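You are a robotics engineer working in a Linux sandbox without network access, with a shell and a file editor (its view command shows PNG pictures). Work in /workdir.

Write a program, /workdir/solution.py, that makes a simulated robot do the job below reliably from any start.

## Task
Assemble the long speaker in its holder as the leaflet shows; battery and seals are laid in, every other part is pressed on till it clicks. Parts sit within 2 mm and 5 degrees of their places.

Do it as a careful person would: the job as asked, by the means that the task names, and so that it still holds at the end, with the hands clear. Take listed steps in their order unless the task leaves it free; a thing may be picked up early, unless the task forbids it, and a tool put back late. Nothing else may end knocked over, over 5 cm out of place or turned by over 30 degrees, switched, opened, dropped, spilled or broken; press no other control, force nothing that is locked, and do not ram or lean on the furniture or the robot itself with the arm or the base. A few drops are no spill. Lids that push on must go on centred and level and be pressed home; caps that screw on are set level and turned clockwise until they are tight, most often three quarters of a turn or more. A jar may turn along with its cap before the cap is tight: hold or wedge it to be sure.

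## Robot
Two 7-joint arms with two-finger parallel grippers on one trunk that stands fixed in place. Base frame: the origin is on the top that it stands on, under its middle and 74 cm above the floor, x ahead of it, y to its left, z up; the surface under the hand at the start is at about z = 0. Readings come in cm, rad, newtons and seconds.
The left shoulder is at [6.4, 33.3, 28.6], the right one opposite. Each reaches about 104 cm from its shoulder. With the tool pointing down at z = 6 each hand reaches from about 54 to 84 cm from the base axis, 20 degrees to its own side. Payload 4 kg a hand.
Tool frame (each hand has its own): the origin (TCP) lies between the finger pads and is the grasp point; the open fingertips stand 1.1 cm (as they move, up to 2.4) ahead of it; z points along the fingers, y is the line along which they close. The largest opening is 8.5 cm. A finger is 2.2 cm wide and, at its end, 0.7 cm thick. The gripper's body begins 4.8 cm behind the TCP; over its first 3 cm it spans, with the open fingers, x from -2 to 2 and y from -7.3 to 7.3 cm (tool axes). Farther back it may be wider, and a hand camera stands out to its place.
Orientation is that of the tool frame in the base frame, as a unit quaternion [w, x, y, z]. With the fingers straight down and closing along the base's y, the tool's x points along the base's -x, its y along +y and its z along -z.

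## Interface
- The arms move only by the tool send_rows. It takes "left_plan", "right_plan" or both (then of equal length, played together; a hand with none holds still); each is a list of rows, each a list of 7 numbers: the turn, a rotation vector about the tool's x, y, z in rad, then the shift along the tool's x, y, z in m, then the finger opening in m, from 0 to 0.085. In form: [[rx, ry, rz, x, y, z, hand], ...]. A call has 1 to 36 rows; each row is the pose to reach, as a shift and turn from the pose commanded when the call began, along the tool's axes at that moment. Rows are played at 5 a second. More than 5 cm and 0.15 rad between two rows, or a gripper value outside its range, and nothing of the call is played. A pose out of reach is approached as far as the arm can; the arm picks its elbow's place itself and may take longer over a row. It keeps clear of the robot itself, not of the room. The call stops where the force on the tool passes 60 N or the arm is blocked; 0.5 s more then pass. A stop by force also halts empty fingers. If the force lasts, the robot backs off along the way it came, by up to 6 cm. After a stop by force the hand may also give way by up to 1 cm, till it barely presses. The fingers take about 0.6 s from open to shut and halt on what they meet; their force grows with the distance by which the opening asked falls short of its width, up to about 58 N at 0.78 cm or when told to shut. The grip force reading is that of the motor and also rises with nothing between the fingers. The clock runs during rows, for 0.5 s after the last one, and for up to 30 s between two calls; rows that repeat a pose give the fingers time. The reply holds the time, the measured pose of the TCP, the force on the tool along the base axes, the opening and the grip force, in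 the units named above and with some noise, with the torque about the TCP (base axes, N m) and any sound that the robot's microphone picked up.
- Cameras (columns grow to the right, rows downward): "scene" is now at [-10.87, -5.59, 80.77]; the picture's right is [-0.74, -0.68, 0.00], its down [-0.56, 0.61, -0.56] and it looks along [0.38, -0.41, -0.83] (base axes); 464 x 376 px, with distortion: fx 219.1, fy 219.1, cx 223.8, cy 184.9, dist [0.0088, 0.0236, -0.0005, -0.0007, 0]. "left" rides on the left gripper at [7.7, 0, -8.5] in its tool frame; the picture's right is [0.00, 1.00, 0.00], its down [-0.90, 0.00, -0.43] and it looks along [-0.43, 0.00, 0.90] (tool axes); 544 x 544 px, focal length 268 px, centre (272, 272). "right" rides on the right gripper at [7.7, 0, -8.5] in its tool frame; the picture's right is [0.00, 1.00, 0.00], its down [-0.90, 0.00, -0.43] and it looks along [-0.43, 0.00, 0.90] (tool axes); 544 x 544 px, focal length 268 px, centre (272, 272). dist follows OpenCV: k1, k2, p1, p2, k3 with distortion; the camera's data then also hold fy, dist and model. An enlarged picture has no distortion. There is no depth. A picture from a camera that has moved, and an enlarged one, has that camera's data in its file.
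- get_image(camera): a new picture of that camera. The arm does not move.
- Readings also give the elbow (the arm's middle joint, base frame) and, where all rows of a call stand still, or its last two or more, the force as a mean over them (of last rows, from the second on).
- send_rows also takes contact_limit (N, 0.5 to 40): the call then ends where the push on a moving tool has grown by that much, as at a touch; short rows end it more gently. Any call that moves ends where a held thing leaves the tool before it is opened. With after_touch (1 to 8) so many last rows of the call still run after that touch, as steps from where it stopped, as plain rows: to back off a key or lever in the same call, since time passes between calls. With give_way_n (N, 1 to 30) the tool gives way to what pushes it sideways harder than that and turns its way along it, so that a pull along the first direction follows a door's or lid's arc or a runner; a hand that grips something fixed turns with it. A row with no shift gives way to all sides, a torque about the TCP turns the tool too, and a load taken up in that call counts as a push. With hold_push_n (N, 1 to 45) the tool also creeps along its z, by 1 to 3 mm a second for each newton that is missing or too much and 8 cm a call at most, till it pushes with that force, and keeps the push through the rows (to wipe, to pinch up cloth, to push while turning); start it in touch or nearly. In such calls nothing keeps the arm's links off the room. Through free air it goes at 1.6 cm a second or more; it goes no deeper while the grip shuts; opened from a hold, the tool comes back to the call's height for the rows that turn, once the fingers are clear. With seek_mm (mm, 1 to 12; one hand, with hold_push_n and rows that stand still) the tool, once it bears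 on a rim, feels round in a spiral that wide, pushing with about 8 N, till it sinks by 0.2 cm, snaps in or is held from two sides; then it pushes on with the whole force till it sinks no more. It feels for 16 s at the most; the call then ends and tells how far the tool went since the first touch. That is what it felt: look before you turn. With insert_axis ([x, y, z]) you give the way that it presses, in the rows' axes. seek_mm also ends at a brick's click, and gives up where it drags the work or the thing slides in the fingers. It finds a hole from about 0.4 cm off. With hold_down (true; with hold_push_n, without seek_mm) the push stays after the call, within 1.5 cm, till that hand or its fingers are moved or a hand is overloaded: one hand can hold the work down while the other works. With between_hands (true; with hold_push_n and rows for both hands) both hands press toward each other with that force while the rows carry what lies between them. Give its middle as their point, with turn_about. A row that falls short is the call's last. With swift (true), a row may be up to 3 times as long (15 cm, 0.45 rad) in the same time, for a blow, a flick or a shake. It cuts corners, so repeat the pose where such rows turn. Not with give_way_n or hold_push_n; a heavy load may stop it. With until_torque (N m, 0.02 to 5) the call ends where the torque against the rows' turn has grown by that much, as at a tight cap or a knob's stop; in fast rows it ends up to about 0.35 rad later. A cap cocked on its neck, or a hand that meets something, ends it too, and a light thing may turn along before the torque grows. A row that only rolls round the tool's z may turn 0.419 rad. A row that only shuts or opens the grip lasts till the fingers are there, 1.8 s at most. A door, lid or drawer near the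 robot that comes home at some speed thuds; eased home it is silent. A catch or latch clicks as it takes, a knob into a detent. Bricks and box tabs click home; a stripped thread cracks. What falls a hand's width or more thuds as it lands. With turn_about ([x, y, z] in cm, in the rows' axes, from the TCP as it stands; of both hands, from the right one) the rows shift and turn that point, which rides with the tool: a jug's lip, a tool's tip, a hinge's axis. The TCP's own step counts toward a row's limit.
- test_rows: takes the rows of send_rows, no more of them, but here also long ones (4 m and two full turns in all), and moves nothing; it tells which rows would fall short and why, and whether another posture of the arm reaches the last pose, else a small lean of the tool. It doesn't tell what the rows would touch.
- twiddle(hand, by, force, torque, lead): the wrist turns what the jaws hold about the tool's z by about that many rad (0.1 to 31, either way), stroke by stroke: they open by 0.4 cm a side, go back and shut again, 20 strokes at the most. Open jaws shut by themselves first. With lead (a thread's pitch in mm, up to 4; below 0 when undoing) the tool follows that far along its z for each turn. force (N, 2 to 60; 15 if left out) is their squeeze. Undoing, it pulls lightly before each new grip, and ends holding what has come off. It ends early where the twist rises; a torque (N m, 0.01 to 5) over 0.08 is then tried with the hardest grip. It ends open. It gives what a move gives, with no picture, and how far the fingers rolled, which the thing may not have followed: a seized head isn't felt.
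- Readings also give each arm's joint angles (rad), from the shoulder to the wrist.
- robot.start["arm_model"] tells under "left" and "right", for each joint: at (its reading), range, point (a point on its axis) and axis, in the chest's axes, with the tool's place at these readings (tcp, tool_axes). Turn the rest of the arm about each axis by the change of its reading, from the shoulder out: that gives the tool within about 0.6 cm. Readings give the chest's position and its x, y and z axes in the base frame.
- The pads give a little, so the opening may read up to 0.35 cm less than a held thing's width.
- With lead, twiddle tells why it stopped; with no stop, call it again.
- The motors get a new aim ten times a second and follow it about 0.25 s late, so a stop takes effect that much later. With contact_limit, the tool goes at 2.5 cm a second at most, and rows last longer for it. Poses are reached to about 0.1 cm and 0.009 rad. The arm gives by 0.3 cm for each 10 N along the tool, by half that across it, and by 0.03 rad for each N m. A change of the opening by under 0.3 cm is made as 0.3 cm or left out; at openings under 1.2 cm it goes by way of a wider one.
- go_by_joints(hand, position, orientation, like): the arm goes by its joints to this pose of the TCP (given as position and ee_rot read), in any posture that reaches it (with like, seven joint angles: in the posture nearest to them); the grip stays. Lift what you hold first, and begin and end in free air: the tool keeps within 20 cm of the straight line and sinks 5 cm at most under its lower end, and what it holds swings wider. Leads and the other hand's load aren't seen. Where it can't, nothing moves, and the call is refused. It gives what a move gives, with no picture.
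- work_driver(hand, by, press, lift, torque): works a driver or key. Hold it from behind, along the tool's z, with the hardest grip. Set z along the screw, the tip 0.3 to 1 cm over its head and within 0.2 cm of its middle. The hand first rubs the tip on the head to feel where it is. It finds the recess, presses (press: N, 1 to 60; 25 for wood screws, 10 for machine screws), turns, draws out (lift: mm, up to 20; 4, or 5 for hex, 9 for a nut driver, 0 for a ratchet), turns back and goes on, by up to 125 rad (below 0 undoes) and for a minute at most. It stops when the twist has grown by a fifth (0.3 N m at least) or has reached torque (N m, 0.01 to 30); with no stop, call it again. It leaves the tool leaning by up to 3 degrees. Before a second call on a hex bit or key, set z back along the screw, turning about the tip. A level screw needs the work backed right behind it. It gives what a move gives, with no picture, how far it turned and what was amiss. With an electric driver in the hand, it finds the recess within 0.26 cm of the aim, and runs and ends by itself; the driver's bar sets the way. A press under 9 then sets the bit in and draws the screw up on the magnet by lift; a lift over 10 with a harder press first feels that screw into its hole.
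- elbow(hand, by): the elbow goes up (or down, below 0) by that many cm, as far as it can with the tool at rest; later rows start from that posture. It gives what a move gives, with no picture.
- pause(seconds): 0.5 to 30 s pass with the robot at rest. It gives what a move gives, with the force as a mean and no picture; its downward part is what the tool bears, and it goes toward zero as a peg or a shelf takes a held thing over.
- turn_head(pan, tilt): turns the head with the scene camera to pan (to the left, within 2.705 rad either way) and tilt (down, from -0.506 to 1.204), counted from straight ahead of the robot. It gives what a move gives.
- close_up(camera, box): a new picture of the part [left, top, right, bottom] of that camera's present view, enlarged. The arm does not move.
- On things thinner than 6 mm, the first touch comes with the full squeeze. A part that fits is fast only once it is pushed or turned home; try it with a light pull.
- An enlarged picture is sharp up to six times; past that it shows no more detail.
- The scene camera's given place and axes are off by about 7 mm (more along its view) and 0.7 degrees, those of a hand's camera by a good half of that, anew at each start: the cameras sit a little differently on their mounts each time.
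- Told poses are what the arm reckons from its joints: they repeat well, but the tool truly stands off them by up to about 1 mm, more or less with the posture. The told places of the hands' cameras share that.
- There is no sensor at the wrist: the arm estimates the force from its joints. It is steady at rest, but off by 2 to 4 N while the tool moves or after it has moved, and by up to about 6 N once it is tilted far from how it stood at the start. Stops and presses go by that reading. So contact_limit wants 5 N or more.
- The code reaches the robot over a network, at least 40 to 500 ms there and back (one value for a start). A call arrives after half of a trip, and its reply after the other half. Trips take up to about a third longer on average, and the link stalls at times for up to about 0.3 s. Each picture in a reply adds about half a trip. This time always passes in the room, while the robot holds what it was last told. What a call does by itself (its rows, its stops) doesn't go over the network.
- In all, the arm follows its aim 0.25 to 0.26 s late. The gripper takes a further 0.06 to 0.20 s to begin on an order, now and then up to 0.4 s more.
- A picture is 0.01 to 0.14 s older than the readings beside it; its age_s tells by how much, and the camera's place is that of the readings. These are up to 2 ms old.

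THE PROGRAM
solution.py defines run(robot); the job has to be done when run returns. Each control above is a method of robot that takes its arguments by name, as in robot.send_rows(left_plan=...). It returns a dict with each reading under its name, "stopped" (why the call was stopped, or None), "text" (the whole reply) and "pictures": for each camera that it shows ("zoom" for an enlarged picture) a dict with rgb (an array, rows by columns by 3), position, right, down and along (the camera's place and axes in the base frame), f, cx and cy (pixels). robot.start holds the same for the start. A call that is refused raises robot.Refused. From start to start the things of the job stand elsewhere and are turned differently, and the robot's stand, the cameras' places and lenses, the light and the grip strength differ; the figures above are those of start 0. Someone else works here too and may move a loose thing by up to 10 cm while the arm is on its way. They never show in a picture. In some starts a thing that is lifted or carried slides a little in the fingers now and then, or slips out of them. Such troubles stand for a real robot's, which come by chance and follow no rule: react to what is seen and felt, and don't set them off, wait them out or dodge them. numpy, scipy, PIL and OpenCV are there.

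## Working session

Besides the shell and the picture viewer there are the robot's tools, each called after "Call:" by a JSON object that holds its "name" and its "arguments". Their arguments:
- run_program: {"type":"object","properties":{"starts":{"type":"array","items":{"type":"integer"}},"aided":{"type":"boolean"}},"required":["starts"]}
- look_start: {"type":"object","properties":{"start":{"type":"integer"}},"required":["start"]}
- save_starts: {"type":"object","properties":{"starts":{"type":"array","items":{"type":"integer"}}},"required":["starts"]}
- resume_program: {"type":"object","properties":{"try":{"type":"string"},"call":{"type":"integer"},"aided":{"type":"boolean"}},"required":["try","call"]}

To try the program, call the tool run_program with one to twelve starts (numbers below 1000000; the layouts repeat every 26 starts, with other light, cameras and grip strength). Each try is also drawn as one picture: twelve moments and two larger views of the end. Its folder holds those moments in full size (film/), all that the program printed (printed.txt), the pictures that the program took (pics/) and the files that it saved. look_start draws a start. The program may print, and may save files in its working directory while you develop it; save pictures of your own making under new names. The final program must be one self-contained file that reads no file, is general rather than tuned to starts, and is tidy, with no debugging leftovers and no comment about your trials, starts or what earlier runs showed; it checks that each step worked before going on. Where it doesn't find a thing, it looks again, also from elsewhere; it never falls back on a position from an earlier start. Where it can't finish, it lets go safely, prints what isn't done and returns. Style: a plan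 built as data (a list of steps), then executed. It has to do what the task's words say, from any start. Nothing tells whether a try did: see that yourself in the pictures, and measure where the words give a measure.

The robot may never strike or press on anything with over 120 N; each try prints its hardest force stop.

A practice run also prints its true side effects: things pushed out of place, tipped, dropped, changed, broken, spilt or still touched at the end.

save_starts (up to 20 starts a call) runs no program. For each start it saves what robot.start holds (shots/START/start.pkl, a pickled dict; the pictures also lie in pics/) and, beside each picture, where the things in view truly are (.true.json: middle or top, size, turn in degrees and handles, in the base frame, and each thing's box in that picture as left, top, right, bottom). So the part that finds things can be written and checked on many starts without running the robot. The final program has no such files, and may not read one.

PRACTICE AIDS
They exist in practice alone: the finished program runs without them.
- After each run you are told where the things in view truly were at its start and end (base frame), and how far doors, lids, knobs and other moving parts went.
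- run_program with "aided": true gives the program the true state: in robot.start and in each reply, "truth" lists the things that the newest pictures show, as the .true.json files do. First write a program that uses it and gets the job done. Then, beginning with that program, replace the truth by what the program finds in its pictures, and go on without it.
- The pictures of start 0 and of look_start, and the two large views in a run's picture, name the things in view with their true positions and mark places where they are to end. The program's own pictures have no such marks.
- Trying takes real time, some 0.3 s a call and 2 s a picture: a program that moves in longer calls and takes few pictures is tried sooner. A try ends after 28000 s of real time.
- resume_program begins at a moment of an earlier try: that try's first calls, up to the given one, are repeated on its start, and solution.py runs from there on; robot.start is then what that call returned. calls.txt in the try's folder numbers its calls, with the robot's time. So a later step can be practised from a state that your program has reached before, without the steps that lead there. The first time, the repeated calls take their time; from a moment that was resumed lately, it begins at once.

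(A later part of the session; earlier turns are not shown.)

```bash
cd /workdir && cat src/c_vision.py src/d_arms.py
```

```text
# ---------------------------------------------------------------- fitting shapes to pictures

def camera_pose(picture):
    left, _, right = np.linalg.svd(np.c_[picture["right"], picture["down"], picture["along"]])
    return pose(picture["position"], left @ right)


class View:
    """A picture with its camera's pose, and the (shape, frame) pairs that may hide things in it."""

    def __init__(self, picture, camera, hiders=()):
        self.rgb, self.camera, self.hiders = picture["rgb"], camera, list(hiders)
        self.eye, self.size = camera[:3, 3], np.array(self.rgb.shape[1::-1])
        self.focal, self.centre = picture["f"], np.array([picture["cx"], picture["cy"]]) - 0.5
        self.tone = np.log(cv2.GaussianBlur(self.rgb.astype(np.float32), (0, 0), 0.8) + 20)

    def depth(self, points):
        return np.maximum((points - self.eye) @ self.camera[:3, 2], 1e-3)

    def project(self, points):
        return self.centre + self.focal * ((points - self.eye) @ self.camera[:3, :2]) / self.depth(points)[..., None]

    def shows(self, points):
        pixels = self.project(points)
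        seen = ((pixels > 4) & (pixels < self.size - 5)).all(1)
        for shape, frame in self.hiders:
            back = inverse(frame)
            seen[seen] = ~shape.hides(carry(back, self.eye), carry(back, points[seen]), 0.06)
        return seen

    def edges(self, shape, frame):
        """The shape's visible edge points, their pixels and the edges' normals in the picture."""
        points, directions = shape.edges_seen(carry(inverse(frame), self.eye))
        points, directions = carry(frame, points), directions @ frame[:3, :3].T
        seen = self.shows(points)
        points, pixels = points[seen], self.project(points[seen])
        tangents = unit(self.project(points + 1e-3 * directions[seen]) - pixels)
        return points, pixels, tangents[:, ::-1] * (-1, 1)

    def apart(self, shape, first, second):
        """How far apart the shape looks in two frames."""
        points = [carry(frame, shape.corners) for frame in (first, second)]
        pixels = np.linalg.norm(self.project(points[0]) - self.project(points[1]), axis=1)
        return (pixels * self.depth(points[0])).mean() / self.focal

    def nearest_edges(self, pixels, normals, reach):
        """For each pixel, the way along its normal to the likeliest edge, and that edge's weight."""
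        span = int(3 * reach) + 3
        steps = np.arange(-span, span + 0.1, 0.5)
        line = pixels[:, None] + steps[:, None] * normals[:, None]
        aside = normals[:, None, ::-1] * (-1, 1)
        profile = np.mean([sample(self.tone, line + k * aside) for k in range(-2, 3)], axis=0)
        slope, steps = np.linalg.norm(profile[:, 4:] - profile[:, :-4], axis=2) / 2, steps[3:-3]
        before, here, after = slope[:, :-2], slope[:, 1:-1], slope[:, 2:]
        weight = (here >= before) * (here > after) * (here > 0.012) * here / (here + 0.06)
        weight = weight * np.exp(-steps ** 2 / (2 * reach ** 2))
        best = np.arange(len(pixels)), weight.argmax(1)
        bend = np.minimum(before[best] - 2 * here[best] + after[best], -1e-9)
        return steps[best[1]] + 0.5 * np.clip(0.5 * (before[best] - after[best]) / bend, -1, 1), weight[best]

    def agreement(self, shape, frame, pivot, steps, grain):
        """How well the shape's edges lie along those in the picture after each of the pivot's steps."""
        points, _, normals = self.edges(shape, frame)
        if len(points) < 3:
            return np.zeros(len(steps))
        few = slice(None, None, len(points) // 160 + 1)
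        local, blur = carry(inverse(pivot), points[few]), grain * self.focal / np.median(self.depth(points))
        moved = carry(pivot, local @ Rotation.from_rotvec(steps[:, 3:]).as_matrix().transpose(0, 2, 1) + steps[:, None, :3])
        pixels = self.project(moved).clip(0, self.size - 1)
        low, high = np.maximum(pixels.min((0, 1)) - 8, 0).astype(int), (pixels.max((0, 1)) + 8).astype(int)
        field = cv2.GaussianBlur(edge_field(self.tone[low[1]:high[1], low[0]:high[0]]), (0, 0), max(blur, 0.5))
        return (sample(field, pixels - low) * doubled(normals[few])).sum(2).mean(1)


def sample(image, pixels):
    return cv2.remap(image, pixels.astype(np.float32), None, cv2.INTER_LINEAR, borderMode=cv2.BORDER_REPLICATE)


def doubled(directions):
    """Directions in a plane with their angles doubled, so that opposite ones are the same."""
    x, y = directions[..., 0], directions[..., 1]
    return np.stack([x * x - y * y, 2 * x * y], axis=-1)


def edge_field(tone):
    """For each pixel, the doubled normal of the edge through it, as long as the edge is clear (up to 1)."""
    slopes = np.stack([cv2.Sobel(tone, cv2.CV_32F, *order, scale=1 / 8) for order in ((1, 0), (0, 1))], axis=-1)
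    strength = np.sqrt((slopes ** 2).sum((2, 3)))
    return doubled(slopes).sum(2) / (strength * (strength + 0.08) + 1e-9)[..., None]


@dataclass
class Fit:
    frame: np.ndarray
    match: float


SCATTER = np.random.default_rng(0).normal(size=(5000, 6))


def find(views, shape, frame, leeway, pivot=None, grain=0.06):
    """The best fit from the frame itself and from the likeliest of many poses round it."""
    pivot = frame if pivot is None else pivot
    steps, starts = SCATTER * leeway, [np.zeros(6)]
    scores = sum(view.agreement(shape, frame, pivot, steps, grain) for view in views)
    for _ in range(3):
        starts.append(steps[scores.argmax()])
        scores[np.linalg.norm((steps - starts[-1]) * (1, 1, 1, 3, 3, 3), axis=1) < 3 * grain] = -1
    return max((fit(views, shape, frame, leeway, pivot, 2 * grain, start) for start in starts), key=lambda found: found.match)


def fit(views, shape, frame, leeway, pivot=None, reach=0.15, step=(0, 0, 0, 0, 0, 0)):
    """Moves the frame, beginning with the step, till the shape's edges lie on those in the views.

    The leeway tells how far it is likely to move along and about the pivot's axes.
    """
    pivot = frame if pivot is None else pivot
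    held, stiffness = inverse(pivot) @ frame, np.diag(1 / np.maximum(leeway, 1e-5) ** 2)
    step, match = np.array(step, float), 0.0
    for width in np.geomspace(reach, 0.02, 5).tolist() + [0.02]:
        now = pivot @ nudge(step)
        rows = np.vstack([edge_rows(view, shape, now @ held, now, width) for view in views])
        if len(rows) < 12:
            return Fit(frame, 0.0)
        slopes, gaps, scales, weights = rows[:, :6], rows[:, 6], rows[:, 7], rows[:, 8]
        change = np.zeros(6)
        for _ in range(4):
            trust = weights / (1 + ((gaps - slopes @ change) / scales) ** 2) * 40 / len(rows) / (scales / 2) ** 2
            change = np.linalg.solve((slopes.T * trust) @ slopes + stiffness, (slopes.T * trust) @ gaps - stiffness @ step)
        step, match = step + change, weights.mean()
    return Fit(pivot @ nudge(step) @ held, match)


def edge_rows(view, shape, frame, pivot, width):
    """For each edge point: its slopes by a step of the pivot, its gap, the gap's scale and a weight."""
    points, pixels, normals = view.edges(shape, frame)
    if len(points) < 3:
        return np.zeros((0, 9))
    pixel_size = view.depth(points) / view.focal
    reach = max(width / np.median(pixel_size), 1.0)
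    gaps, weights = view.nearest_edges(pixels, normals, reach)
    outward = ((pixels - view.centre) * normals).sum(1) / view.focal
    slopes = np.c_[normals, -outward] @ view.camera[:3, :3].T @ pivot[:3, :3]
    return np.c_[slopes, np.cross(carry(inverse(pivot), points), slopes), gaps * pixel_size, reach * pixel_size, weights]


# ---------------------------------------------------------------- the arms

UPPER_ARM, FOREARM, WRIST_TO_TOOL = 42.08, 31.43, 30.95
SHOULDER = {"left": np.array([6.0, 33.0, 28.58]), "right": np.array([6.0, -33.0, 28.58])}
JOINT_SIGNS = {"left": np.array([-1, 1, 1, 1, 1, 1, 1]), "right": np.array([1, 1, -1, 1, -1, 1, -1])}
JOINT_LOW = np.array([-2.6, -0.25, 0, 0.3, -2.0, 0.2, -np.pi])
JOINT_HIGH = np.array([2.6, 1.6, 0, 2.5, 2.0, 1.95, np.pi])
HALF_TURN = np.diag([-1.0, -1.0, 1.0])
GIVE = np.array([0.015, 0.015, 0.03])


class Trouble(Exception):
    """A step did not go as it should."""


def joints_for(side, tool):
    """The joint angles for a tool pose, with the elbow up; the arm is stretched where the pose is too far."""
    wrist = tool[:3, 3] - WRIST_TO_TOOL * tool[:3, 2] - SHOULDER[side]
    bend = np.clip((wrist @ wrist - UPPER_ARM ** 2 - FOREARM ** 2) / (2 * UPPER_ARM * FOREARM), -1, 1)
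    elbow, swing = np.arccos(bend), np.arctan2(wrist[1], wrist[0])
    lift = np.arctan2(np.hypot(*wrist[:2]), wrist[2]) - np.arctan2(FOREARM * np.sin(elbow), UPPER_ARM + FOREARM * bend)
    rest = (turn("z", swing) @ turn("y", lift + elbow)).T @ tool[:3, :3] @ HALF_TURN
    return np.array([swing, lift, 0, elbow, np.arctan2(rest[1, 2], rest[0, 2]), np.arccos(np.clip(rest[2, 2], -1, 1)),
                     np.arctan2(rest[2, 1], -rest[2, 0])])


def tool_at(side, joints):
    swing, lift, _, elbow = joints[:4]
    upper, fore = turn("z", swing) @ turn("y", lift), turn("z", swing) @ turn("y", lift + elbow)
    axes = fore @ turn("z", joints[4]) @ turn("y", joints[5]) @ turn("z", joints[6]) @ HALF_TURN
    return pose(SHOULDER[side] + UPPER_ARM * upper[:, 2] + FOREARM * fore[:, 2] + WRIST_TO_TOOL * axes[:, 2], axes)


def arm_balls(side, joints):
    """Balls that cover the upper arm and the forearm."""
    swing = turn("z", joints[0])
    elbow = SHOULDER[side] + UPPER_ARM * swing @ turn("y", joints[1])[:, 2]
    wrist = elbow + FOREARM * swing @ turn("y", joints[1] + joints[3])[:, 2]
    centres = np.vstack([np.linspace(SHOULDER[side], elbow, 6)[2:], np.linspace(elbow, wrist, 5)[1:]])
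    return np.c_[centres, np.full(len(centres), 6.0)]


def reaches(side, tool, count=7):
    joints = joints_for(side, tool)
    return ((JOINT_LOW <= joints) & (joints <= JOINT_HIGH))[:count].all()


def between(start, end, stride, swing=0.12):
    """Poses along the straight way from start to end, the end among them."""
    step = step_of(inverse(start) @ end)
    count = int(max(np.linalg.norm(step[:3]) / stride, np.linalg.norm(step[3:]) / swing)) + 1
    return [start @ nudge(step * (k + 1) / count) for k in range(count)]


class Hand:
    """One arm with its gripper and camera; held is the pose, in the tool's frame, of the part that it holds."""

    def __init__(self, robot, side):
        self.robot, self.side = robot, side
        self.mount_error, self.offset = None, np.zeros(3)
        self.opening, self.clicks = WIDE_OPEN, 0
        self.part, self.held = None, None
        self.read(robot.start)
        self.aim = self.reading

    @property
    def pose(self):
        return shifted(self.reading, self.offset)

    def read(self, reply):
        axes = Rotation.from_quat(np.roll(reply[self.side + "_ee_rot"], -1)).as_matrix()
        self.reading = pose(reply[self.side + "_position"], axes)
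        self.force = np.array(reply[self.side + "_wrist_force"])
        self.width = reply[self.side + "_width"]
        self.joints = reply[self.side + "_joint angles"] * JOINT_SIGNS[self.side]
        self.stopped = reply["stopped"]
        self.listen(reply)

    def listen(self, reply):
        self.clicks += "snap" in (reply.get("heard") or "")

    def feel_part(self):
        """Keeps track of the held part, and notices its loss."""
        if self.part:
            self.part.frame = self.pose @ self.held
            if self.width < self.opening + 0.12 or "left the tool" in (self.stopped or ""):
                self.part.lost, self.part = True, None
                raise Trouble("it is not between the fingers")

    def play(self, poses, loaded=False, **options):
        """Sends the tool through the poses in one call; tells why it was stopped, if it was."""
        goals = [shifted(goal, -self.offset) for goal in poses]
        steps = [step_of(inverse(self.aim) @ goal) for goal in goals]
        rows = [[*step[3:].tolist(), *(step[:3] / 100).tolist(), self.opening / 100] for step in steps]
        try:
            self.read(self.robot.send_rows(**{self.side + "_plan": rows}, **options))
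        except self.robot.Refused as refusal:
            raise Trouble(f"a move of the {self.side} hand was refused: {refusal}") from None
        lag = self.reading[:3, 3] - goals[-1][:3, 3]
        if loaded and not self.stopped:
            self.aim = goals[-1]
        elif self.stopped or np.linalg.norm(lag) > 0.4:
            self.aim = shifted(self.reading, -GIVE * self.force)
        elif np.linalg.norm(self.force) < 5:
            self.aim = shifted(pose(goals[-1][:3, 3], self.reading[:3, :3]), 0.35 * lag)
        else:
            self.aim = goals[-1]
        self.feel_part()
        return self.stopped

    def follow(self, waypoints, stride=3.0, **options):
        """Sends the tool along straight lines; a repeated waypoint is a rest."""
        poses = [shifted(self.aim, self.offset)]
        for waypoint in waypoints:
            poses += between(poses[-1], waypoint, stride)
        for chunk in (poses[first:first + 22] for first in range(1, len(poses), 22)):
            if self.play(chunk, **options) or np.linalg.norm(self.pose[:3, 3] - chunk[-1][:3, 3]) > 0.8:
                return self.stopped or "it fell short"
        return None

    def go(self, *waypoints, stride=3.0, **options):
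        """A move that has to arrive."""
        stopped = self.follow([*waypoints, waypoints[-1]], stride, **options)
        if stopped:
            raise Trouble(f"the {self.side} hand did not arrive: {stopped}")

    def swing_to(self, joints):
        """Goes by the joints, which also puts the elbow up; tells whether the arm was willing to."""
        goal = tool_at(self.side, joints)
        orientation = np.roll(Rotation.from_matrix(goal[:3, :3]).as_quat(), 1).tolist()
        try:
            self.read(self.robot.go_by_joints(hand=self.side, position=goal[:3, 3].tolist(), orientation=orientation,
                                              like=(joints * JOINT_SIGNS[self.side]).tolist()))
        except self.robot.Refused:
            return False
        self.aim = self.reading if self.stopped else pose(goal[:3, 3], self.reading[:3, :3])
        self.feel_part()
        if self.stopped:
            raise Trouble(f"the {self.side} hand did not arrive: {self.stopped}")
        return True

    def lift_elbow(self):
        """Puts the elbow up again where it has drifted aside."""
        if abs(self.joints[2]) > 0.5:
            try:
                self.read(self.robot.elbow(hand=self.side, by=15))
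            except self.robot.Refused:
                return
            self.feel_part()

    def winding(self):
        """The whole turns that the last joint has made."""
        return 2 * np.pi * round((self.joints[6] - joints_for(self.side, self.pose)[6]) / (2 * np.pi))

    def rise(self, height, stride=1.5):
        self.go(shifted(self.pose, height * UP), stride=stride)

    def press(self, force, depth):
        """Presses straight down till a click, the force or the depth is reached, and lets up again."""
        start, rest, clicks = self.pose, self.force.clip(-2, 2), self.clicks
        lead, give = np.zeros(3), 0.035
        for _ in range(8):
            missing = force * UP + rest - self.force
            if self.clicks > clicks or missing[2] < 3 or start[2, 3] - self.pose[2, 3] > depth:
                break
            lead -= missing.clip(-14, 14) * (0.015, 0.015, 0.9 * give)
            if self.play([shifted(start, lead)] * 2, loaded=True):
                break
            give = np.clip((self.pose[2, 3] - start[2, 3] - lead[2]) / max(self.force[2] - rest[2], 3), 0.03, 0.1)
        self.play([at_height(start, self.pose[2, 3] + 0.05)] * 2)

    def set_opening(self, opening):
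        self.opening = float(np.clip(opening, 0, WIDE_OPEN))
        self.play([shifted(self.aim, self.offset)] * 2)

    def picture(self, box):
        reply = self.robot.close_up(camera=self.side, box=[float(edge) for edge in box])
        self.listen(reply)
        return reply["pictures"]["zoom"]

    def box_round(self, points):
        """The square part of the camera's view that holds the points."""
        seen = carry(inverse(self.pose @ MOUNT @ self.mount_error), points)
        pixels = np.clip(272 + 267.9 * seen[:, :2] / np.maximum(seen[:, 2:], 1), 0, 544)
        half = np.clip(np.ptp(pixels, axis=0).max() / 2 + 8, 46, 272)
        middle = np.clip((pixels.min(0) + pixels.max(0)) / 2, half, 544 - half)
        return np.r_[middle - half, middle + half]

    def view_of(self, picture, things):
        camera = camera_pose(picture)
        tool = camera @ inverse(MOUNT)
        self.offset = tool[:3, 3] - self.reading[:3, 3]
        return View(picture, camera @ self.mount_error, [(gripper_shape(round(self.width, 1)), tool), *things])

    def look_at(self, shape, frame, margin, things=()):
        """An enlarged view of a shape and of a margin round it."""
        points = carry(frame, shape.corners + margin * np.sign(shape.corners - shape.middle) * (1, 1, 0))
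        return self.view_of(self.picture(self.box_round(points)), things)

    def look_round(self, things):
        """The camera's whole view, put together from four enlarged pictures."""
        tiles = [[self.picture((x, y, x + 272, y + 272)) for x in (0, 272)] for y in (0, 272)]
        whole = np.vstack([np.hstack([tile["rgb"] for tile in row]) for row in tiles])
        return self.view_of({**tiles[0][0], "rgb": whole}, things)

    def calibrate(self):
        """Finds how the camera really sits, from the edges of the open fingers."""
        boxes = ((40, 270, 230, 460), (314, 270, 504, 460), (182, 364, 362, 544))
        views = [View(self.picture(box), MOUNT) for box in boxes]
        rough = find(views, FingerEdges(), np.eye(4), (0.45, 0.45, 0.7, 0.004, 0.004, 0.005), MOUNT, 0.1).frame
        best = find(views, FingerEdges(), rough, (0.15, 0.15, 0.2, 0.006, 0.006, 0.006), rough @ MOUNT, 0.05)
        if best.match < 0.6:
            raise Trouble(f"the {self.side} camera does not see its fingers well")
        self.mount_error = inverse(best.frame @ MOUNT) @ MOUNT
```

```bash
cd /workdir && cat src/e_room.py src/f_survey.py src/g_scene.py
```

```text
# ---------------------------------------------------------------- keeping clear of things

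TRUNK = Shape(50.0, *(rod(x, y, 12.2, 0, 33) for x, y, _ in SHOULDER.values()), rod(0, 0, 11.8, 0, 8),
              Block(-2, 0, 19.4, 6.4, 6.5, 11.5), Block(-1.5, 0, 7, 4, 11, 35), Block(-6, 0, 10, 4, 35, 65),
              Block(-10, 0, 22, 22, 65, 95))
IDLE_ARM = Shape(50.0, rod(0, 0, 14.8, 22, 76))
# The walls, the shelf and the neighbouring job, in the holder's frame.
SURROUNDINGS = Shape(50.0, Block(81.5, 0, 40, 200, 0, 200), Block(0, 64.5, 300, 40, 0, 200), Block(58, -77, 80, 80, 0, 200),
                     Block(-39.7, 7.5, 20, 28, 0, 5), Block(-31.2, 7.5, 1.5, 21, 0, 14.8), Block(-85, 10, 80, 40, 0, 12),
                     Block(-80, 34, 90, 22, 0, 33))
LEAFLET = Shape(0.6, Block(0, 0, 42, 30.6, -0.6, 0, edges="top"))
LEAFLET_SLANT = np.radians(60)
DETOURS = (0, 0.6, 1.5, 2.2, 3, 4, 5, -2, 6, 7.5, -4, 10, -7, 14, -10, 18, 23, 28, 34)


def leaflet_frame(foot):
    """The leaflet's pose from that of the middle of its lower edge."""
    slant = Rotation.from_euler("x", LEAFLET_SLANT).as_matrix()
    return foot @ pose(slant @ (0, 15.3, 0), slant)


def clearance(balls, things):
    """The least distance from the balls (x, y, z, radius) to any of the (shape, frame) pairs, up to 3 cm."""
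    least = 3.0
    for shape, frame in things:
        centres = carry(inverse(frame), balls[:, :3])
        near = np.maximum(shape.low - centres, centres - shape.high).max(1) < balls[:, 3] + least
        if near.any():
            least = min(least, (shape.distance(centres[near]) - balls[near, 3]).min())
    return least


def placed(frame, balls):
    return np.c_[carry(frame, balls[:, :3]), balls[:, 3]]


def room_for(side, tool, balls, things):
    """The clearance of the hand's balls and of its arm at a tool pose."""
    idle = IDLE_ARM, pose(SHOULDER[side] * (1, -1, 0))
    return clearance(np.vstack([placed(tool, balls), arm_balls(side, joints_for(side, tool))]), [idle, *things])


def balls_of(shape):
    """Points all over a shape's bounding box, as balls."""
    axes = [np.linspace(low, high, int((high - low) / 1.5) + 2) for low, high in zip(shape.low, shape.high)]
    points = np.stack(np.meshgrid(*axes), axis=-1).reshape(-1, 3)
    return np.c_[points, np.zeros(len(points))]


def bottom(tool, balls):
    return (placed(tool, balls) @ (0, 0, 1, -1)).min()


def lifted(side, tool, balls, things, floor):
    """The tool pose raised till the hand is over the floor, or as far towards that as there is room."""
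    needed = min(room_for(side, tool, balls, things), 1.0) - 0.2
    while bottom(tool, balls) < floor:
        higher = shifted(tool, 1.5 * UP)
        if not reaches(side, higher, 6) or room_for(side, higher, balls, things) < needed:
            break
        tool = higher
    return tool


def postures(stops, stride):
    """Joint angles along straight lines through the stops, the first one left out."""
    return [joints for first, last in zip(stops, stops[1:])
            for joints in np.linspace(first, last, int(np.abs(last - first)[:6].max() / stride) + 2)[1:]]


def bends(first, last):
    """Lists of postures to pass between two others: none, then ever wider and higher ones."""
    yield []
    chance = np.random.default_rng(0)
    for size in np.linspace(0.1, 1, 150):
        for count in (1, 2):
            on_line = first + np.sort(chance.random((count, 1)), axis=0) * (last - first)
            aside = chance.normal((0, -0.5, 0, 0, 0, 0.3, 0), (0.4, 0.4, 0, 0.6, 0.3, 0.4, 0.5), (count, 7))
            yield list(np.clip(on_line + size * aside, np.r_[JOINT_LOW[:6], -9], np.r_[JOINT_HIGH[:6], 9]))


def swing_route(hand, goal, balls, things, floor):
    """A tool pose over the hand, and postures from there to over the goal; none where there is no way."""
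    ends = [lifted(hand.side, tool, balls, things, floor) for tool in (hand.pose, goal)]
    first, last = (joints_for(hand.side, tool) for tool in ends)
    first[6] += hand.winding()
    lowest = min(floor - 1, *(bottom(tool, balls) - 0.5 for tool in ends))
    spare = [room_for(hand.side, tool, balls, things) - 0.2 for tool in ends]

    def clear(joints):
        tool = tool_at(hand.side, joints)
        needed = min(2.0, *(room + 3 * np.abs(joints - end)[:6].max() for room, end in zip(spare, (first, last))))
        return bottom(tool, balls) > lowest and room_for(hand.side, tool, balls, things) > needed

    for stops in ([first, *between_ends, last] for between_ends in bends(first, last)):
        if all(clear(joints) for count in (5, 50) for a, b in zip(stops, stops[1:]) for joints in np.linspace(a, b, count)):
            return ends[0], postures(stops, 0.9)
    return ends[0], []


def safe_height(side, tool, balls, things, floor, margin, detours):
    """The tool pose moved up or down as little as it takes to be in reach and clear of everything, if it can be."""
    lowest = floor + tool[2, 3] - bottom(tool, balls)
    for change in detours:
        there = at_height(tool, max(lowest, tool[2, 3]) + change)
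        if there[2, 3] >= lowest and reaches(side, there, 6) and room_for(side, there, balls, things) > margin:
            return there
    return None


def courses(hand, goal):
    """Lists of tool poses from the hand to the goal: the straight one, then ever longer ones with a bend."""
    start, joints = hand.pose, joints_for(hand.side, goal) - joints_for(hand.side, hand.pose)
    spin = joints[0] - joints[6] + hand.winding()
    spin += (yaw_of(goal) - yaw_of(start) - spin + np.pi) % (2 * np.pi) - np.pi
    tilt = step_of(inverse(start) @ pose(start[:3, 3], turn("z", -spin) @ goal[:3, :3]))
    height = min(start[2, 3], goal[2, 3])
    first, last = np.r_[start[:2, 3], 0], np.r_[goal[:2, 3], 1]
    strides = np.array([2, 2, 0.1 / max(abs(spin), np.linalg.norm(tilt), 0.01)])

    def through(*stops):
        marks = [a + (b - a) * share for a, b in zip(stops, stops[1:])
                 for share in np.linspace(0, 1, int(np.abs((b - a) / strides).max()) + 1, endpoint=False)]
        return [flat_pose(x, y, height, spin * share) @ pose(axes=start[:3, :3]) @ nudge(tilt * share)
                for x, y, share in [*marks, last]]

    yield through(first, last)
    bends = [np.array([x, y]) for x in range(12, 53, 8) for y in range(-72, 73, 8)]
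    bends.sort(key=lambda bend: np.linalg.norm(bend - first[:2]) ** 2 + np.linalg.norm(bend - last[:2]) ** 2)
    for bend in bends[:50]:
        yield through(first, np.r_[bend, 0.5], last)
        yield through(first, np.r_[bend, 0], np.r_[bend, 1], last)


def route(hand, goal, balls, things, floor):
    """Tool poses from over the hand to over the goal, each at a safe height; none where there is no way."""
    for (margin, detours), course in product(((0.8, DETOURS[:11]), (0.8, DETOURS), (0.1, DETOURS)), courses(hand, goal)):
        way = list(takewhile(lambda tool: tool is not None,
                             (safe_height(hand.side, tool, balls, things, floor, margin, detours) for tool in course)))
        if len(way) == len(course):
            return [at_height(tool, max(near[2, 3] for near in way[max(k - 2, 0):k + 3])) for k, tool in enumerate(way)]
    return []


# ---------------------------------------------------------------- choosing how to hold a part

LEANS = np.radians([0, 5, -5, 10, -10, 15, -15, 20, -20, 25, -25, 30, -30, 35, 40, 45, 50])
HOVER = 4.5
APPROACH = 0.7


@dataclass(frozen=True)
class Hold:
    """One way to hold a part: the hand, the grip, the camera's side and the lean about the closing line."""
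    side: str
    grip: Grip
    flip: bool
    lean: float

    @property
    def tool(self):
        """The tool's pose in the part's frame."""
        return tool_on(self.grip, self.flip, self.lean)

    @property
    def cost(self):
        off_centre = not self.grip.seats and bool(self.grip.x or self.grip.y)
        return (self.lean / (0.2 if self.lean > 0 else 0.15)) ** 2 + 3 * off_centre

    def resembles(self, other):
        return other is not None and replace(self, lean=other.lean) == other and abs(self.lean - other.lean) < 0.1


@cache
def tool_on(grip, flip, lean):
    axes = turn("z", grip.direction + (np.pi / 2 if flip else -np.pi / 2)) @ DOWN @ turn("y", lean)
    x, back = np.meshgrid(np.linspace(-1.1, 1.1, 45), np.linspace(0, 2, 41))
    pad = np.c_[x.ravel(), np.zeros(x.size), tip_ahead(grip.width) - back.ravel()] @ axes.T
    height = grip.low - pad[:, 2].min()
    patch = pad[pad[:, 2] + height <= grip.high].mean(0)
    return pose((grip.x - patch[0], grip.y - patch[1], height), axes)


@cache
def holds_of(kind, grips):
    """The holds in these grips; in those on a toppled part the open fingers must clear the part itself."""
    holds = [Hold(side, grip, flip, lean) for lean in LEANS for side in SHOULDER for grip in grips
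             for flip in (False, True) if not flip or grip.x or grip.y or kind.turns == 1]
    return [hold for hold in holds if not kind.righting or straddles(kind, hold.grip, hold.flip, hold.lean)]


@cache
def straddles(kind, grip, flip, lean):
    balls = placed(tool_on(grip, flip, lean), gripper_balls(round(grip.width + APPROACH, 2)))
    return clearance(np.vstack([balls + (0, 0, height, 0) for height in (0, 0.25)]), [(kind.shape, np.eye(4))]) > 0.17


def righted(kind, hold):
    """The pose over a spot in which a toppled part falls towards upright, if the hold can turn it that far."""
    angle = min(kind.righting, 1.19 - hold.lean if hold.flip else hold.lean + 0.66)
    if not hold.grip.seats or angle < kind.righting - 0.45:
        return None
    frame = kind.shape.turned(turn("y", -angle)).lie @ kind.shape.back
    return shifted(frame, max(0.1 - bottom(frame @ hold.tool, gripper_balls(round(hold.grip.width, 2))), 0) * UP)


def twins(kind, frame):
    """The frames in which the part looks as it does in this one."""
    return [frame @ flat_pose(0, 0, 0, 2 * np.pi * k / kind.turns) for k in range(kind.turns)]


def strain(side, tool, opening, things, needed):
    """How awkward it is to bring the tool straight down to a pose; infinite where it cannot be done."""
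    path = [shifted(tool, height * UP) for height in (0, HOVER + 2, 1.2, 3)]
    if not all(reaches(side, there) for there in path[:2]):
        return np.inf
    balls, room = gripper_balls(round(opening, 2)), 3.0
    for there in path:
        room = min(room, room_for(side, there, balls, things))
        if room < needed or bottom(there, balls) < -0.1:
            return np.inf
    joints, wrist_room = joints_for(side, tool), room_for(side, path[1], balls[balls[:, 3] > 2.5], things)
    return (2 * max(0.6 - room, 0) + 40 * max(min(needed + 0.4, 0.1) - room, 0) + 0.7 * (3 - wrist_room)
            + 2 * max(abs(joints[6]) - 2, 0) ** 2 + 3 * max(0.8 - joints[3], 0))


def best_twin(hold, frames, opening, things, needed):
    """The strain and the frame of the handiest of a part's twin frames."""
    costs = [strain(hold.side, frame @ hold.tool, opening, things, needed) for frame in frames]
    return min(costs), frames[int(np.argmin(costs))]


# ---------------------------------------------------------------- finding things on the table

# For each colour: the logarithms of red and of blue over green (up to twice these), their leeway, and green's range.
COLOURS = {"orange": ((0.5, -0.65), 0.4, 40, 230), "red": ((0.6, -0.12), 0.4, 12, 160),
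           "blue": ((-0.6, 0.4), 0.45, 30, 230), "green": ((-0.65, -0.45), 0.45, 30, 210),
           "copper": ((0.35, -0.55), 0.5, 25, 261), "black": ((0, -0.03), 0.3, 0, 145),
           "white": ((0, -0.05), 0.27, 90, 261)}
FIRST_OUTLOOKS = [(side, pose((38.3, y, 43.5), turn("z", np.pi) @ DOWN))
                  for side, y in (("right", -25), ("right", -10), ("left", 10), ("right", -35))]


@cache
def outlooks():
    """Hands and tool poses from which to look over the table."""
    return [(side, pose(SHOULDER[side] * (1, 1, 0) + turn("z", swing) @ (out, 0, height), turn("z", swing + yaw) @ DOWN))
            for side in SHOULDER for swing in np.linspace(-2.1, 2.1, 15)
            for out, height in ((27, 26), (27, 38), (37, 38), (44, 24), (54, 20)) for yaw in (np.pi, 2.1, -2.1, 1.2, -1.2)]


def in_sight(tool, spots, things):
    """How well the camera on a tool at this pose would see each of the spots, from 0 to 1."""
    camera, spots = tool @ MOUNT, spots + 0.5 * UP
    local, rays = carry(inverse(camera), spots), camera[:3, 3] - spots
    worth = (np.abs(local[:, :2]).max(1) < 0.9 * local[:, 2]) * np.clip(55 * rays[:, 2] / (rays ** 2).sum(1), 0, 1) ** 2
    for shape, frame in [(gripper_shape(WIDE_OPEN), tool), *things]:
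        back, seen = inverse(frame), worth > 0
        worth[seen] *= ~shape.hides(carry(back, camera[:3, 3]), carry(back, spots[seen]), 0.2)
    return worth


def likely_places(view, shape, turns, spots):
    """Frames among the spots, at their height, where the view's edges are like those of the shape; the best first."""
    cell, level = 0.13 if shape.radius < 6 else 0.3, spots[0, 2]
    low, high = spots[:, :2].min(0) - shape.radius - 1, spots[:, :2].max(0) + shape.radius + 1
    axes = [a + cell * np.arange(fft.next_fast_len(int((b - a) / cell))) for a, b in zip(low, high)]
    grid = np.stack(np.meshgrid(*axes), axis=-1)
    points, directions = shape.edges_seen(1e4 * UP)
    yaws = np.linspace(0, 2 * np.pi / turns, 1 if turns == ROUND else int(min(3 * shape.radius / cell, 72) / turns), endpoint=False)
    spectra = np.zeros((len(yaws), *grid.shape[:2]), np.complex64)
    layers = np.round(points[:, 2] / 0.7)
    for here in (layers == layer for layer in set(layers) if (layers == layer).mean() > 0.15):
        heights = np.full(grid.shape[:2], level + points[here, 2].mean())
        from_above = sample(view.tone, view.project(np.dstack([grid, heights])))
        field = fft.fft2(cv2.GaussianBlur(edge_field(from_above), (0, 0), 0.9).view(np.complex64)[..., 0])
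        for spectrum, yaw in zip(spectra, yaws):
            pattern = np.zeros_like(spectrum)
            columns, rows, _ = np.rint(points[here] @ turn("z", yaw).T / cell).astype(int).T
            np.add.at(pattern, (rows, columns), -doubled(directions[here] @ turn("z", yaw).T) @ (1, 1j))
            spectrum += field * fft.fft2(pattern).conj()
    scores = fft.ifft2(spectra).real
    best = scores.max(0)
    peaks = np.argwhere((best == cv2.dilate(best, np.ones((9, 9)))) & (best > 0.08 * len(points)))
    frames = [flat_pose(*grid[row, column], level, yaws[scores[:, row, column].argmax()])
              for row, column in sorted(peaks, key=lambda peak: -best[tuple(peak)])]
    return [frame for frame in frames if np.linalg.norm(spots - frame[:3, 3], axis=1).min() < 3]


def colours_fit(view, shape, frame):
    """Whether the shape's top faces are in view and have their colours."""
    eye = carry(inverse(frame), view.eye)
    for colour, points in shape.paint.items():
        points = carry(frame, points[~shape.hides(eye, points)])
        seen = view.shows(points)
        if seen.sum() <= 0.4 * len(seen):
            return False
        red, green, blue = np.median(sample(view.rgb, view.project(points[None, seen]))[0], axis=0) + 5
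        hue, leeway, darkest, brightest = COLOURS[colour]
        tint = np.log([red / green, blue / green])
        off = np.linalg.norm(tint - np.outer(np.linspace(1, 2, 9), hue), axis=1).min()
        if off > leeway or not darkest < green < brightest:
            return False
    return True


def sightings(view, shape, turns, spots, things):
    """Fits of the shape to what the view shows lying among the spots, clear of the things; the best first."""
    if len(spots) == 0:
        return []
    frames = (frame for frame in likely_places(view, shape, turns, spots)
              if clearance(placed(frame, np.array([[0, 0, 0.6, 0]])), things) > 0.3 and colours_fit(view, shape, frame))
    fits = [fit([view], shape, frame, lying_leeway(turns, frame), reach=0.3) for frame in islice(frames, 6)]
    return sorted(fits, key=lambda found: -found.match)


def identify(view, kinds, place, things):
    """The best fit of any of the kinds to what lies near the place, and that kind."""
    guesses = [(kind, seen.frame @ flat_pose(0, 0, 0, yaw))
               for kind in kinds for seen in sightings(view, kind.shape, kind.turns, place[None], things)[:1]
               for yaw in ((0, np.pi) if kind.turns == 1 else (0,))]
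    fits = [(find([view], kind.shape, frame, lying_leeway(kind.turns, frame)), kind) for kind, frame in guesses]
    return max(fits, key=lambda pair: pair[0].match, default=(Fit(pose(place), 0.0), kinds[0]))


def lying_leeway(turns, frame):
    """How far a thing may be from where it seems to lie; off the table it may also lean."""
    height, lean = (0.4, 0.1) if frame[2, 3] > 0.4 else (0.03, 0.003)
    return 0.3, 0.3, height, lean, lean, 0.08 * (turns != ROUND)


def lattice(xs, ys, height):
    return np.array([(x, y, height) for x in xs for y in ys], float)


# ---------------------------------------------------------------- the plan

@dataclass(frozen=True)
class Step:
    """A part and its seat (x, y, z of its underside) in the shell's frame.

    Once it is less than entry over the seat it is past every edge that could catch it. A part that does not click is
    only laid in; a ring goes over a collar of the given radius.
    """
    name: str
    kind: Kind
    seat: tuple
    entry: float
    free_along: bool = False
    clicks: bool = True
    collar: float = 0.0


PLAN = [
    Step("battery", BATTERY, (-5.0, 0, 1.2), 0.35, clicks=False),
    Step("battery clip", CLIP, (-3.6, 0, 1.9), 0.5, free_along=True),
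    Step("board", BOARD, (4.8, 0, 1.8), 0.35),
    Step("module", MODULE, (2.1, 0, 1.96), 0.27, free_along=True),
    Step("baffle", BAFFLE, (0, 0, 4.23), 0.35),
    Step("first seal", SEAL, (-6.6, 0, 5.23), 0.55, clicks=False, collar=1.8),
    Step("second seal", SEAL, (2.8, 0, 5.23), 0.55, clicks=False, collar=1.8),
    Step("first driver", DRIVER, (-6.6, 0, 3.78), 0.45),
    Step("second driver", DRIVER, (2.8, 0, 3.78), 0.45),
    Step("bass disc", DISC, (-1.9, 0, 4.73), 0.3),
    Step("button", BUTTON, (7.6, -1.5, 5.35), 0.4),
    Step("knob", KNOB, (7.6, 1.1, 5.35), 0.4),
    Step("grille", GRILLE, (-1.9, 0, 5.23), 0.35),
]


@cache
def assembly(steps):
    """The shell with the parts of these steps in their seats."""
    return Shape(0.1, *SHELL.blocks, *(block.moved(*step.seat) for step in steps for block in step.kind.shape.blocks))


# ---------------------------------------------------------------- what lies where

REGRIP_COST = 5.0


@dataclass(eq=False)
class Part:
    """A loose part; after a fall it is doubtful how it lies, till it has been seen from close by."""
    kind: Kind
    frame: np.ndarray
    doubtful: bool = False
    lost: bool = False


class Scene:
    """The furniture, the shell with the steps done so far, and the loose parts that have been seen."""

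    def __init__(self):
        self.furniture = [(TRUNK, np.eye(4))]
        self.bench, self.shell = None, None
        self.loose, self.done, self.decoys = [], (), []

    def things(self, without=None):
        built = [] if self.shell is None else [(assembly(self.done), self.shell), (HOLDER, self.shell)]
        return self.furniture + built + [(part.kind.shape, part.frame) for part in self.loose if part is not without]

    def parts(self, kind):
        return [part for part in self.loose if part.kind.name == kind.name]

    def missing(self, kind):
        return sum(step.kind is kind for step in PLAN[len(self.done):]) > len(self.parts(kind))

    def over_shell(self, frame):
        return HOLDER.box.outside(carry(inverse(self.shell), frame[:3, 3])) < 0

    def settled(self, frame):
        return frame if self.over_shell(frame) else on_table(frame)

    def taken(self, kind, frame):
        """Whether something known lies at the frame that could be mistaken for a part of this kind."""
        seats = [self.shell @ pose(step.seat) for step in self.done if step.kind is kind]
        return any(gap(other, frame) < 1.2 for other in [*seats, *self.decoys, *(part.frame for part in self.loose)])

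    def table_spots(self):
        """Places on the table where a part might lie."""
        spots = carry(self.bench, lattice(range(-30, 58, 3), range(-33, 41, 3), 0))
        fixed = [*self.furniture, (HOLDER, self.shell)]
        return spots[[clearance(np.array([[*spot[:2], 0.5, 0]]), fixed) > 0.2 for spot in spots]]

    def shell_spots(self):
        """Places in or on the shell, and on the holder, where a part might have fallen."""
        level = 5.3 if any(step.kind is BAFFLE for step in self.done) else 1.3
        return carry(self.shell, np.vstack([lattice(range(-8, 9, 2), (-1.2, 1.2), level),
                                            lattice(range(-9, 10, 3), (-4, 4), 1.3)]))

    def free_spots(self, part):
        """Frames on the table where the part can lie with room round it, the nearest first."""
        reach = np.linalg.norm(part.kind.shape.high[:2])
        places = carry(self.bench, lattice(range(-24, 41, 4), range(-24, 21, 4), 0))
        places = [place for place in places if clearance(np.array([[*place, reach]]), self.things(part)) > 2.5]
        places.sort(key=lambda place: np.linalg.norm(place - [part.frame[:3, 3], self.shell[:3, 3]], axis=1).sum())
        yaws = np.arange(0, 2 * np.pi / part.kind.turns, np.pi / 6)
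        return [flat_pose(*place, yaw) for place in places for yaw in yaws]

    def spot_for(self, part, first, second=None, landing=np.eye(4)):
        """A frame over the table where the first hold can lay the part down, and the second can take it up."""
        things = self.things(part)
        for spot in self.free_spots(part):
            frames = twins(part.kind, spot)
            cost, frame = best_twin(first, [twin @ landing for twin in frames], first.grip.width + 1.0, things, 0.8)
            if cost < 1.5 and (not second or best_twin(second, frames, second.grip.width + 1.0, things, 0.8)[0] < 1.5):
                return frame
        return None

    def pick_strain(self, hold, part):
        return best_twin(hold, twins(part.kind, part.frame), hold.grip.width + APPROACH, self.things(part), -0.3)

    def seat_strain(self, hold, step, part=None):
        frames = twins(step.kind, self.shell @ pose(step.seat + hold.grip.drop * UP))[:1 if hold.grip.slide else None]
        return best_twin(hold, frames, hold.grip.width + hold.grip.slack, self.things(part), -0.03)
```

```bash
cd /workdir && sed -n 1,250p src/h_job.py
```

```text
# ---------------------------------------------------------------- doing the job

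ATTEMPTS = 7
LOOKS = 6


class Search:
    """Tells where the way into a seat most likely is, given the places where the part caught."""

    def __init__(self, free_along):
        self.spots = np.stack(np.meshgrid(*[np.linspace(-0.4, 0.4, 81)] * 2), axis=-1).reshape(-1, 2)
        self.odds = np.exp(-(self.spots ** 2).sum(1) / (2 * 0.1 ** 2))
        self.window = np.array([np.inf if free_along else 0.055, 0.055])
        self.hops_left = 12 if free_along else 30

    def next_after(self, missed):
        self.hops_left -= 1
        if self.hops_left < 0:
            raise Trouble("it does not go in")
        self.odds *= 1 - 0.95 * np.exp(-(((self.spots - missed) / self.window) ** 4).sum(1))
        return self.spots[self.odds.argmax()]


def wiping_path(centre, radius):
    """Tool poses that sweep the corners of the shut fingertips round a circle, each no lower than at the centre."""
    corners = np.array([(1.1 * x, 0.72 * y, tip_ahead(0)) for x in BOTH for y in BOTH]) @ centre[:3, :3].T
    path = []
    for angle in np.linspace(0, 4 * np.pi, 33):
        places = np.outer(np.arange(0, 2, 0.02), turn("z", angle)[:, 0]) - corners.mean(0) * (1, 1, 0)
        radii = np.linalg.norm((places[:, None] + corners)[..., :2], axis=2)
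        last = (radii.max(1) < min(1.4 + 0.15 * angle, radius)).sum()
        outer = radii[last] > min(1.5, radii[last].max() - 0.3)
        path.append(shifted(centre, places[last] + (corners[:, 2].min() - corners[outer, 2].min()) * UP))
    return path


class Job:
    def __init__(self, robot):
        self.scene = Scene()
        self.hands = {side: Hand(robot, side) for side in SHOULDER}
        self.hand = None
        self.hold, self.failed_holds = None, []
        self.spots, self.unseen = None, None
        self.shell = None

    # -- moving about

    def travel(self, hand, goal):
        """Takes the hand to the goal: an empty one high and by the joints, a full one along a low line."""
        balls, things = gripper_balls(round(hand.width, 1)), self.scene.things(hand.part)
        if hand.part:
            balls = np.vstack([balls, placed(hand.held, balls_of(hand.part.kind.shape))])
        floor = 26 if self.scene.shell is None else 2.5 if hand.part else 10
        far = np.abs(joints_for(hand.side, goal) - hand.joints).max() > 0.35
        moves = (self.swing, self.glide) if far and not hand.part else (self.glide, self.swing)
        if not any(move(hand, goal, balls, things, floor) for move in moves):
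            raise Trouble(f"there is no way for the {hand.side} hand")

    @staticmethod
    def glide(hand, goal, balls, things, floor):
        way = route(hand, goal, balls, things, min(floor, max(bottom(tool, balls) for tool in (hand.pose, goal))))
        stops = [way[0], *way, way[-1], goal] if way else []
        for first in range(0, len(stops), 12):
            hand.lift_elbow()
            hand.go(*stops[first:first + 12], stride=1.5 if hand.part else 3.0)
        return bool(way)

    @staticmethod
    def swing(hand, goal, balls, things, floor):
        start, way = swing_route(hand, goal, balls, things, floor)
        if way and (start[2, 3] > hand.pose[2, 3] or not hand.part and abs(hand.opening - hand.width) > 0.3):
            hand.go(start)
        arrived = bool(way) and all(map(hand.swing_to, way))
        if arrived:
            hand.go(goal)
        return arrived

    def park(self, hand):
        """Folds the arm up, turned away from the other one as far as the room allows."""
        outward = np.sign(SHOULDER[hand.side][1])
        for swing in outward * np.arange(1.3, -0.3, -0.15):
            tool = pose(SHOULDER[hand.side] + turn("z", swing) @ (27, 0, 10), turn("z", swing + np.pi) @ DOWN)
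            if room_for(hand.side, tool, gripper_balls(WIDE_OPEN), self.scene.things()) >= 3:
                return self.travel(hand, tool)

    def bring(self, side, opening, goal):
        """Brings the empty hand of that side to the goal, with the other one out of its way."""
        hand = self.hands[side]
        if self.hand is not hand:
            self.park(self.hands["left" if side == "right" else "right"])
            self.hand = hand
        if hand.mount_error is None:
            hand.calibrate()
        hand.opening = opening
        self.travel(hand, goal)
        return hand

    # -- finding things

    def find_workplace(self):
        """Finds the shell in its holder and the leaflet behind it, then the parts."""
        scene = self.scene
        for side, tool in FIRST_OUTLOOKS:
            view = self.bring(side, WIDE_OPEN, tool).look_round(scene.things())
            spots = lattice(range(6, 61, 3), range(-75, 46, 3), 0)
            for seen in sightings(view, SHELL_IN_HOLDER, 2, spots[view.shows(spots)], scene.things())[:2]:
                if self.confirm_workplace(view, seen.frame):
                    self.spots = scene.table_spots()
                    self.unseen = np.ones(len(self.spots))
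                    return self.take_stock(view)
        raise Trouble("the holder and the leaflet are not to be seen")

    def confirm_workplace(self, overview, frame):
        scene = self.scene
        view = self.hand.look_at(SHELL_IN_HOLDER, frame, 1, scene.things())
        holder = find([view], SHELL_IN_HOLDER, frame, (0.3, 0.3, 0.03, 0.002, 0.002, 0.02))
        ways_round = [on_table(holder.frame) @ flat_pose(0, 0, 0, yaw) for yaw in (0, np.pi)]
        bench = max(ways_round, key=lambda way: way[0, 1])
        foot = bench @ pose((0, 23, 0))
        leaflet = find([overview], LEAFLET, leaflet_frame(foot), (3, 1.5, 0.01, 0.002, 0.002, 0.05), foot, 0.3)
        if min(holder.match, leaflet.match) < 0.5:
            return False
        view.hiders.append((Shape(9.0, SHELL.blocks[0]), bench))
        scene.shell = max(ways_round, key=lambda way: fit([view], FITTINGS, way, (0.1, 0.1, 0.03, 0, 0, 0.005)).match)
        scene.bench = bench
        scene.furniture += [(SURROUNDINGS, bench), (LEAFLET, leaflet.frame)]
        return True

    def survey(self, kinds, fallen=None):
        """Looks over the table from one place after another till no part of these kinds is missing."""
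        for look in range(LOOKS):
            if (look or not fallen) and not any(map(self.scene.missing, kinds)):
                return
            things, balls = self.scene.things(), gripper_balls(WIDE_OPEN)
            free = [(side, tool) for side, tool in outlooks()
                    if reaches(side, tool) and room_for(side, tool, balls, things) >= 3]
            worth = [in_sight(tool, self.spots, things) @ self.unseen * (1 if side == self.hand.side else 0.7)
                     for side, tool in free]
            side, tool = free[np.argmax(worth)]
            self.take_stock(self.bring(side, WIDE_OPEN, tool).look_round(()), fallen)

    def search_round(self, place, kind):
        """Forgets what is lost, and looks for a part of that kind however it lies, first near the place."""
        scene = self.scene
        scene.loose = [part for part in scene.loose if not part.lost]
        self.spots = np.vstack([scene.table_spots(), scene.shell_spots()])
        self.unseen = 0.03 + np.exp(-(np.linalg.norm(self.spots[:, :2] - place[:2], axis=1) / 12) ** 2)
        self.survey([kind], kind)

    def take_stock(self, view, fallen=None):
        """Forgets the parts that are gone from the view, and adds the missing ones that it shows."""
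        scene, gripper = self.scene, view.hiders[:1]
        for part in [part for part in scene.loose if not scene.over_shell(part.frame)]:
            shape, view.hiders = part.kind.shape, gripper + scene.things(part)
            if (view.shows(carry(part.frame, shape.corners)).all()
                    and find([view], shape, part.frame, lying_leeway(part.kind.turns, part.frame), grain=0.1).match < 0.35):
                scene.loose.remove(part)
        for kind in filter(scene.missing, KINDS):
            view.hiders = gripper + scene.things()
            lies, spots = lies_of(kind) if kind is fallen else [kind], self.spots[view.shows(self.spots + 0.5 * UP)]
            seen = [found for level in set(spots[:, 2] if kind is fallen else [0]) for lie in lies
                    for found in sightings(view, lie.shape, lie.turns, spots[spots[:, 2] == level], scene.things())[:4]]
            self.confirm_parts(lies, [found for found in seen if found.match > 0.35 and not scene.taken(kind, found.frame)])
        self.unseen *= 1 - 0.9 * in_sight(self.hand.pose, self.spots, scene.things())

    def confirm_parts(self, lies, seen):
        """Takes an enlarged look at each of the likeliest sightings, and keeps the best ones as parts."""
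        scene, kind, looks = self.scene, lies[0], []
        while seen and len(looks) < 6 and scene.missing(kind):
            frame = max(seen, key=lambda found: found.match).frame
            seen = [found for found in seen if gap(found.frame, frame) > 1.5]
            view = self.hand.look_at(kind.shape, frame, 1.5, scene.things())
            looks.append(identify(view, lies, scene.settled(frame)[:3, 3], scene.things()))
            least = 0.65 if seen and len(looks) < 6 else 0.5
            for found, lie in sorted(looks, key=lambda look: -look[0].match):
                if found.match > least and scene.missing(kind) and not scene.taken(kind, found.frame):
                    scene.loose.append(Part(lie, scene.settled(found.frame), doubtful=len(lies) > 1))

    def sight_shell(self, step, hiders):
        """Finds the shell's frame near the step's seat, as the working hand sees it."""
        scene = self.scene
        view = self.hand.look_at(SHELL, scene.shell, 0, hiders)
        leeway = 0.12, 0.12, 0.05, 0.002, 0.002, 0.005
        found = find([view], assembly(scene.done), scene.shell, leeway, scene.shell @ pose(step.seat))
        if found.match < 0.4:
            raise Trouble("the shell is not to be seen")
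        self.shell = found.frame

    def sight_seat(self, step):
        """The frame of a part that lies at the step's seat, and how far it is aside and above; none where none does."""
        scene, shape = self.scene, step.kind.shape
        self.hand.set_opening(WIDE_OPEN)
        self.sight_shell(step, [(shape, scene.shell @ pose(step.seat))] * (shape.radius < 6))
        seat = self.shell @ pose(step.seat)
        view = self.hand.look_at(shape, seat, 0.8, [(assembly(scene.done), scene.shell)])
        found = find([view], shape, seat, (0.15, 0.15, 0.15, 0.05, 0.05, 0.03 * (step.kind.turns != ROUND)))
        if found.match < 0.45 or not colours_fit(view, shape, found.frame):
            return None, np.inf, np.inf
        errors = carry(inverse(seat) @ found.frame, shape.corners * (0.8, 0.8, 0)) - shape.corners * (0.8, 0.8, 0)
        return found.frame, np.linalg.norm(errors[:, :2], axis=1).max(), errors[:, 2].max()

    # -- choosing holds

    def ranked(self, kind, grips, strain_of):
        """The feasible holds with their costs, the cheapest first."""
        costs = {hold: hold.cost + strain_of(hold)[0] + 1.5 * (hold.side != self.hand.side)
                 + 3 * sum(map(hold.resembles, self.failed_holds)) for hold in holds_of(kind, tuple(grips))}
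        return {hold: costs[hold] for hold in sorted(costs, key=costs.get) if costs[hold] < np.inf}

    def ways_to_seat(self, step, part, picking):
        """Ways (cost, part, hold, spot) to pick an upright part: for its seat at once, or to regrip it at a spot."""
        scene = self.scene
        seating = self.ranked(step.kind, [grip for grip in step.kind.grips if grip.seats],
                              lambda hold: scene.seat_strain(hold, step, part))
        ways = [(seating[hold] + picking[hold], part, hold, None) for hold in seating if hold in picking]
        pairs = [(picking[first] + 2 * seating[second] + REGRIP_COST, first, second)
                 for first in list(picking)[:3] for second in list(seating)[:2]]
        for cost, first, second in sorted(pairs, key=lambda pair: pair[0]):
            if all(cost < way[0] for way in ways) and (spot := scene.spot_for(part, first, second)) is not None:
                ways.append((cost, part, first, spot))
        return ways

    def ways_to_right(self, part, picking):
        """A way to pick a toppled part: to turn it towards upright, or to lay it where that can be done."""
        least = min(picking.values(), default=0)
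        turning = ((hold, righted(part.kind, hold)) for hold in picking if picking[hold] < least + 12)
        choices = [(hold, None, landing) for hold, landing in islice((pair for pair in turning if pair[1] is not None), 3)]
        choices += [(hold, Hold(hold.side, part.kind.grips[0], True, -0.35), np.eye(4)) for hold in list(picking)[:3]]
        for hold, second, landing in choices:
            if (spot := self.scene.spot_for(part, hold, second, landing)) is not None:
                return [(picking[hold] + 3 * REGRIP_COST, part, hold, spot)]
        return []

    def choose(self, step):
        """The handiest part for the step, the hold to pick it with, and where to lay it first if that is needed."""
        scene, ways, parts = self.scene, [], self.scene.parts(step.kind)
        for part in [part for part in parts if scene.over_shell(part.frame)] or parts:
            picking = self.ranked(part.kind, part.kind.grips, lambda hold: scene.pick_strain(hold, part))
            ways += self.ways_to_right(part, picking) if part.kind.righting else self.ways_to_seat(step, part, picking)
        if not ways:
            raise Trouble("no hand can take it from where it lies" if parts else "it is not to be found")
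        return min(ways, key=lambda way: way[0])[1:]

    # -- handling parts

    def inspect(self, part, hold):
        """Brings the hand over the part and looks at it; tells whether it lies as the hold needs it to."""
        scene, kind = self.scene, part.kind
```

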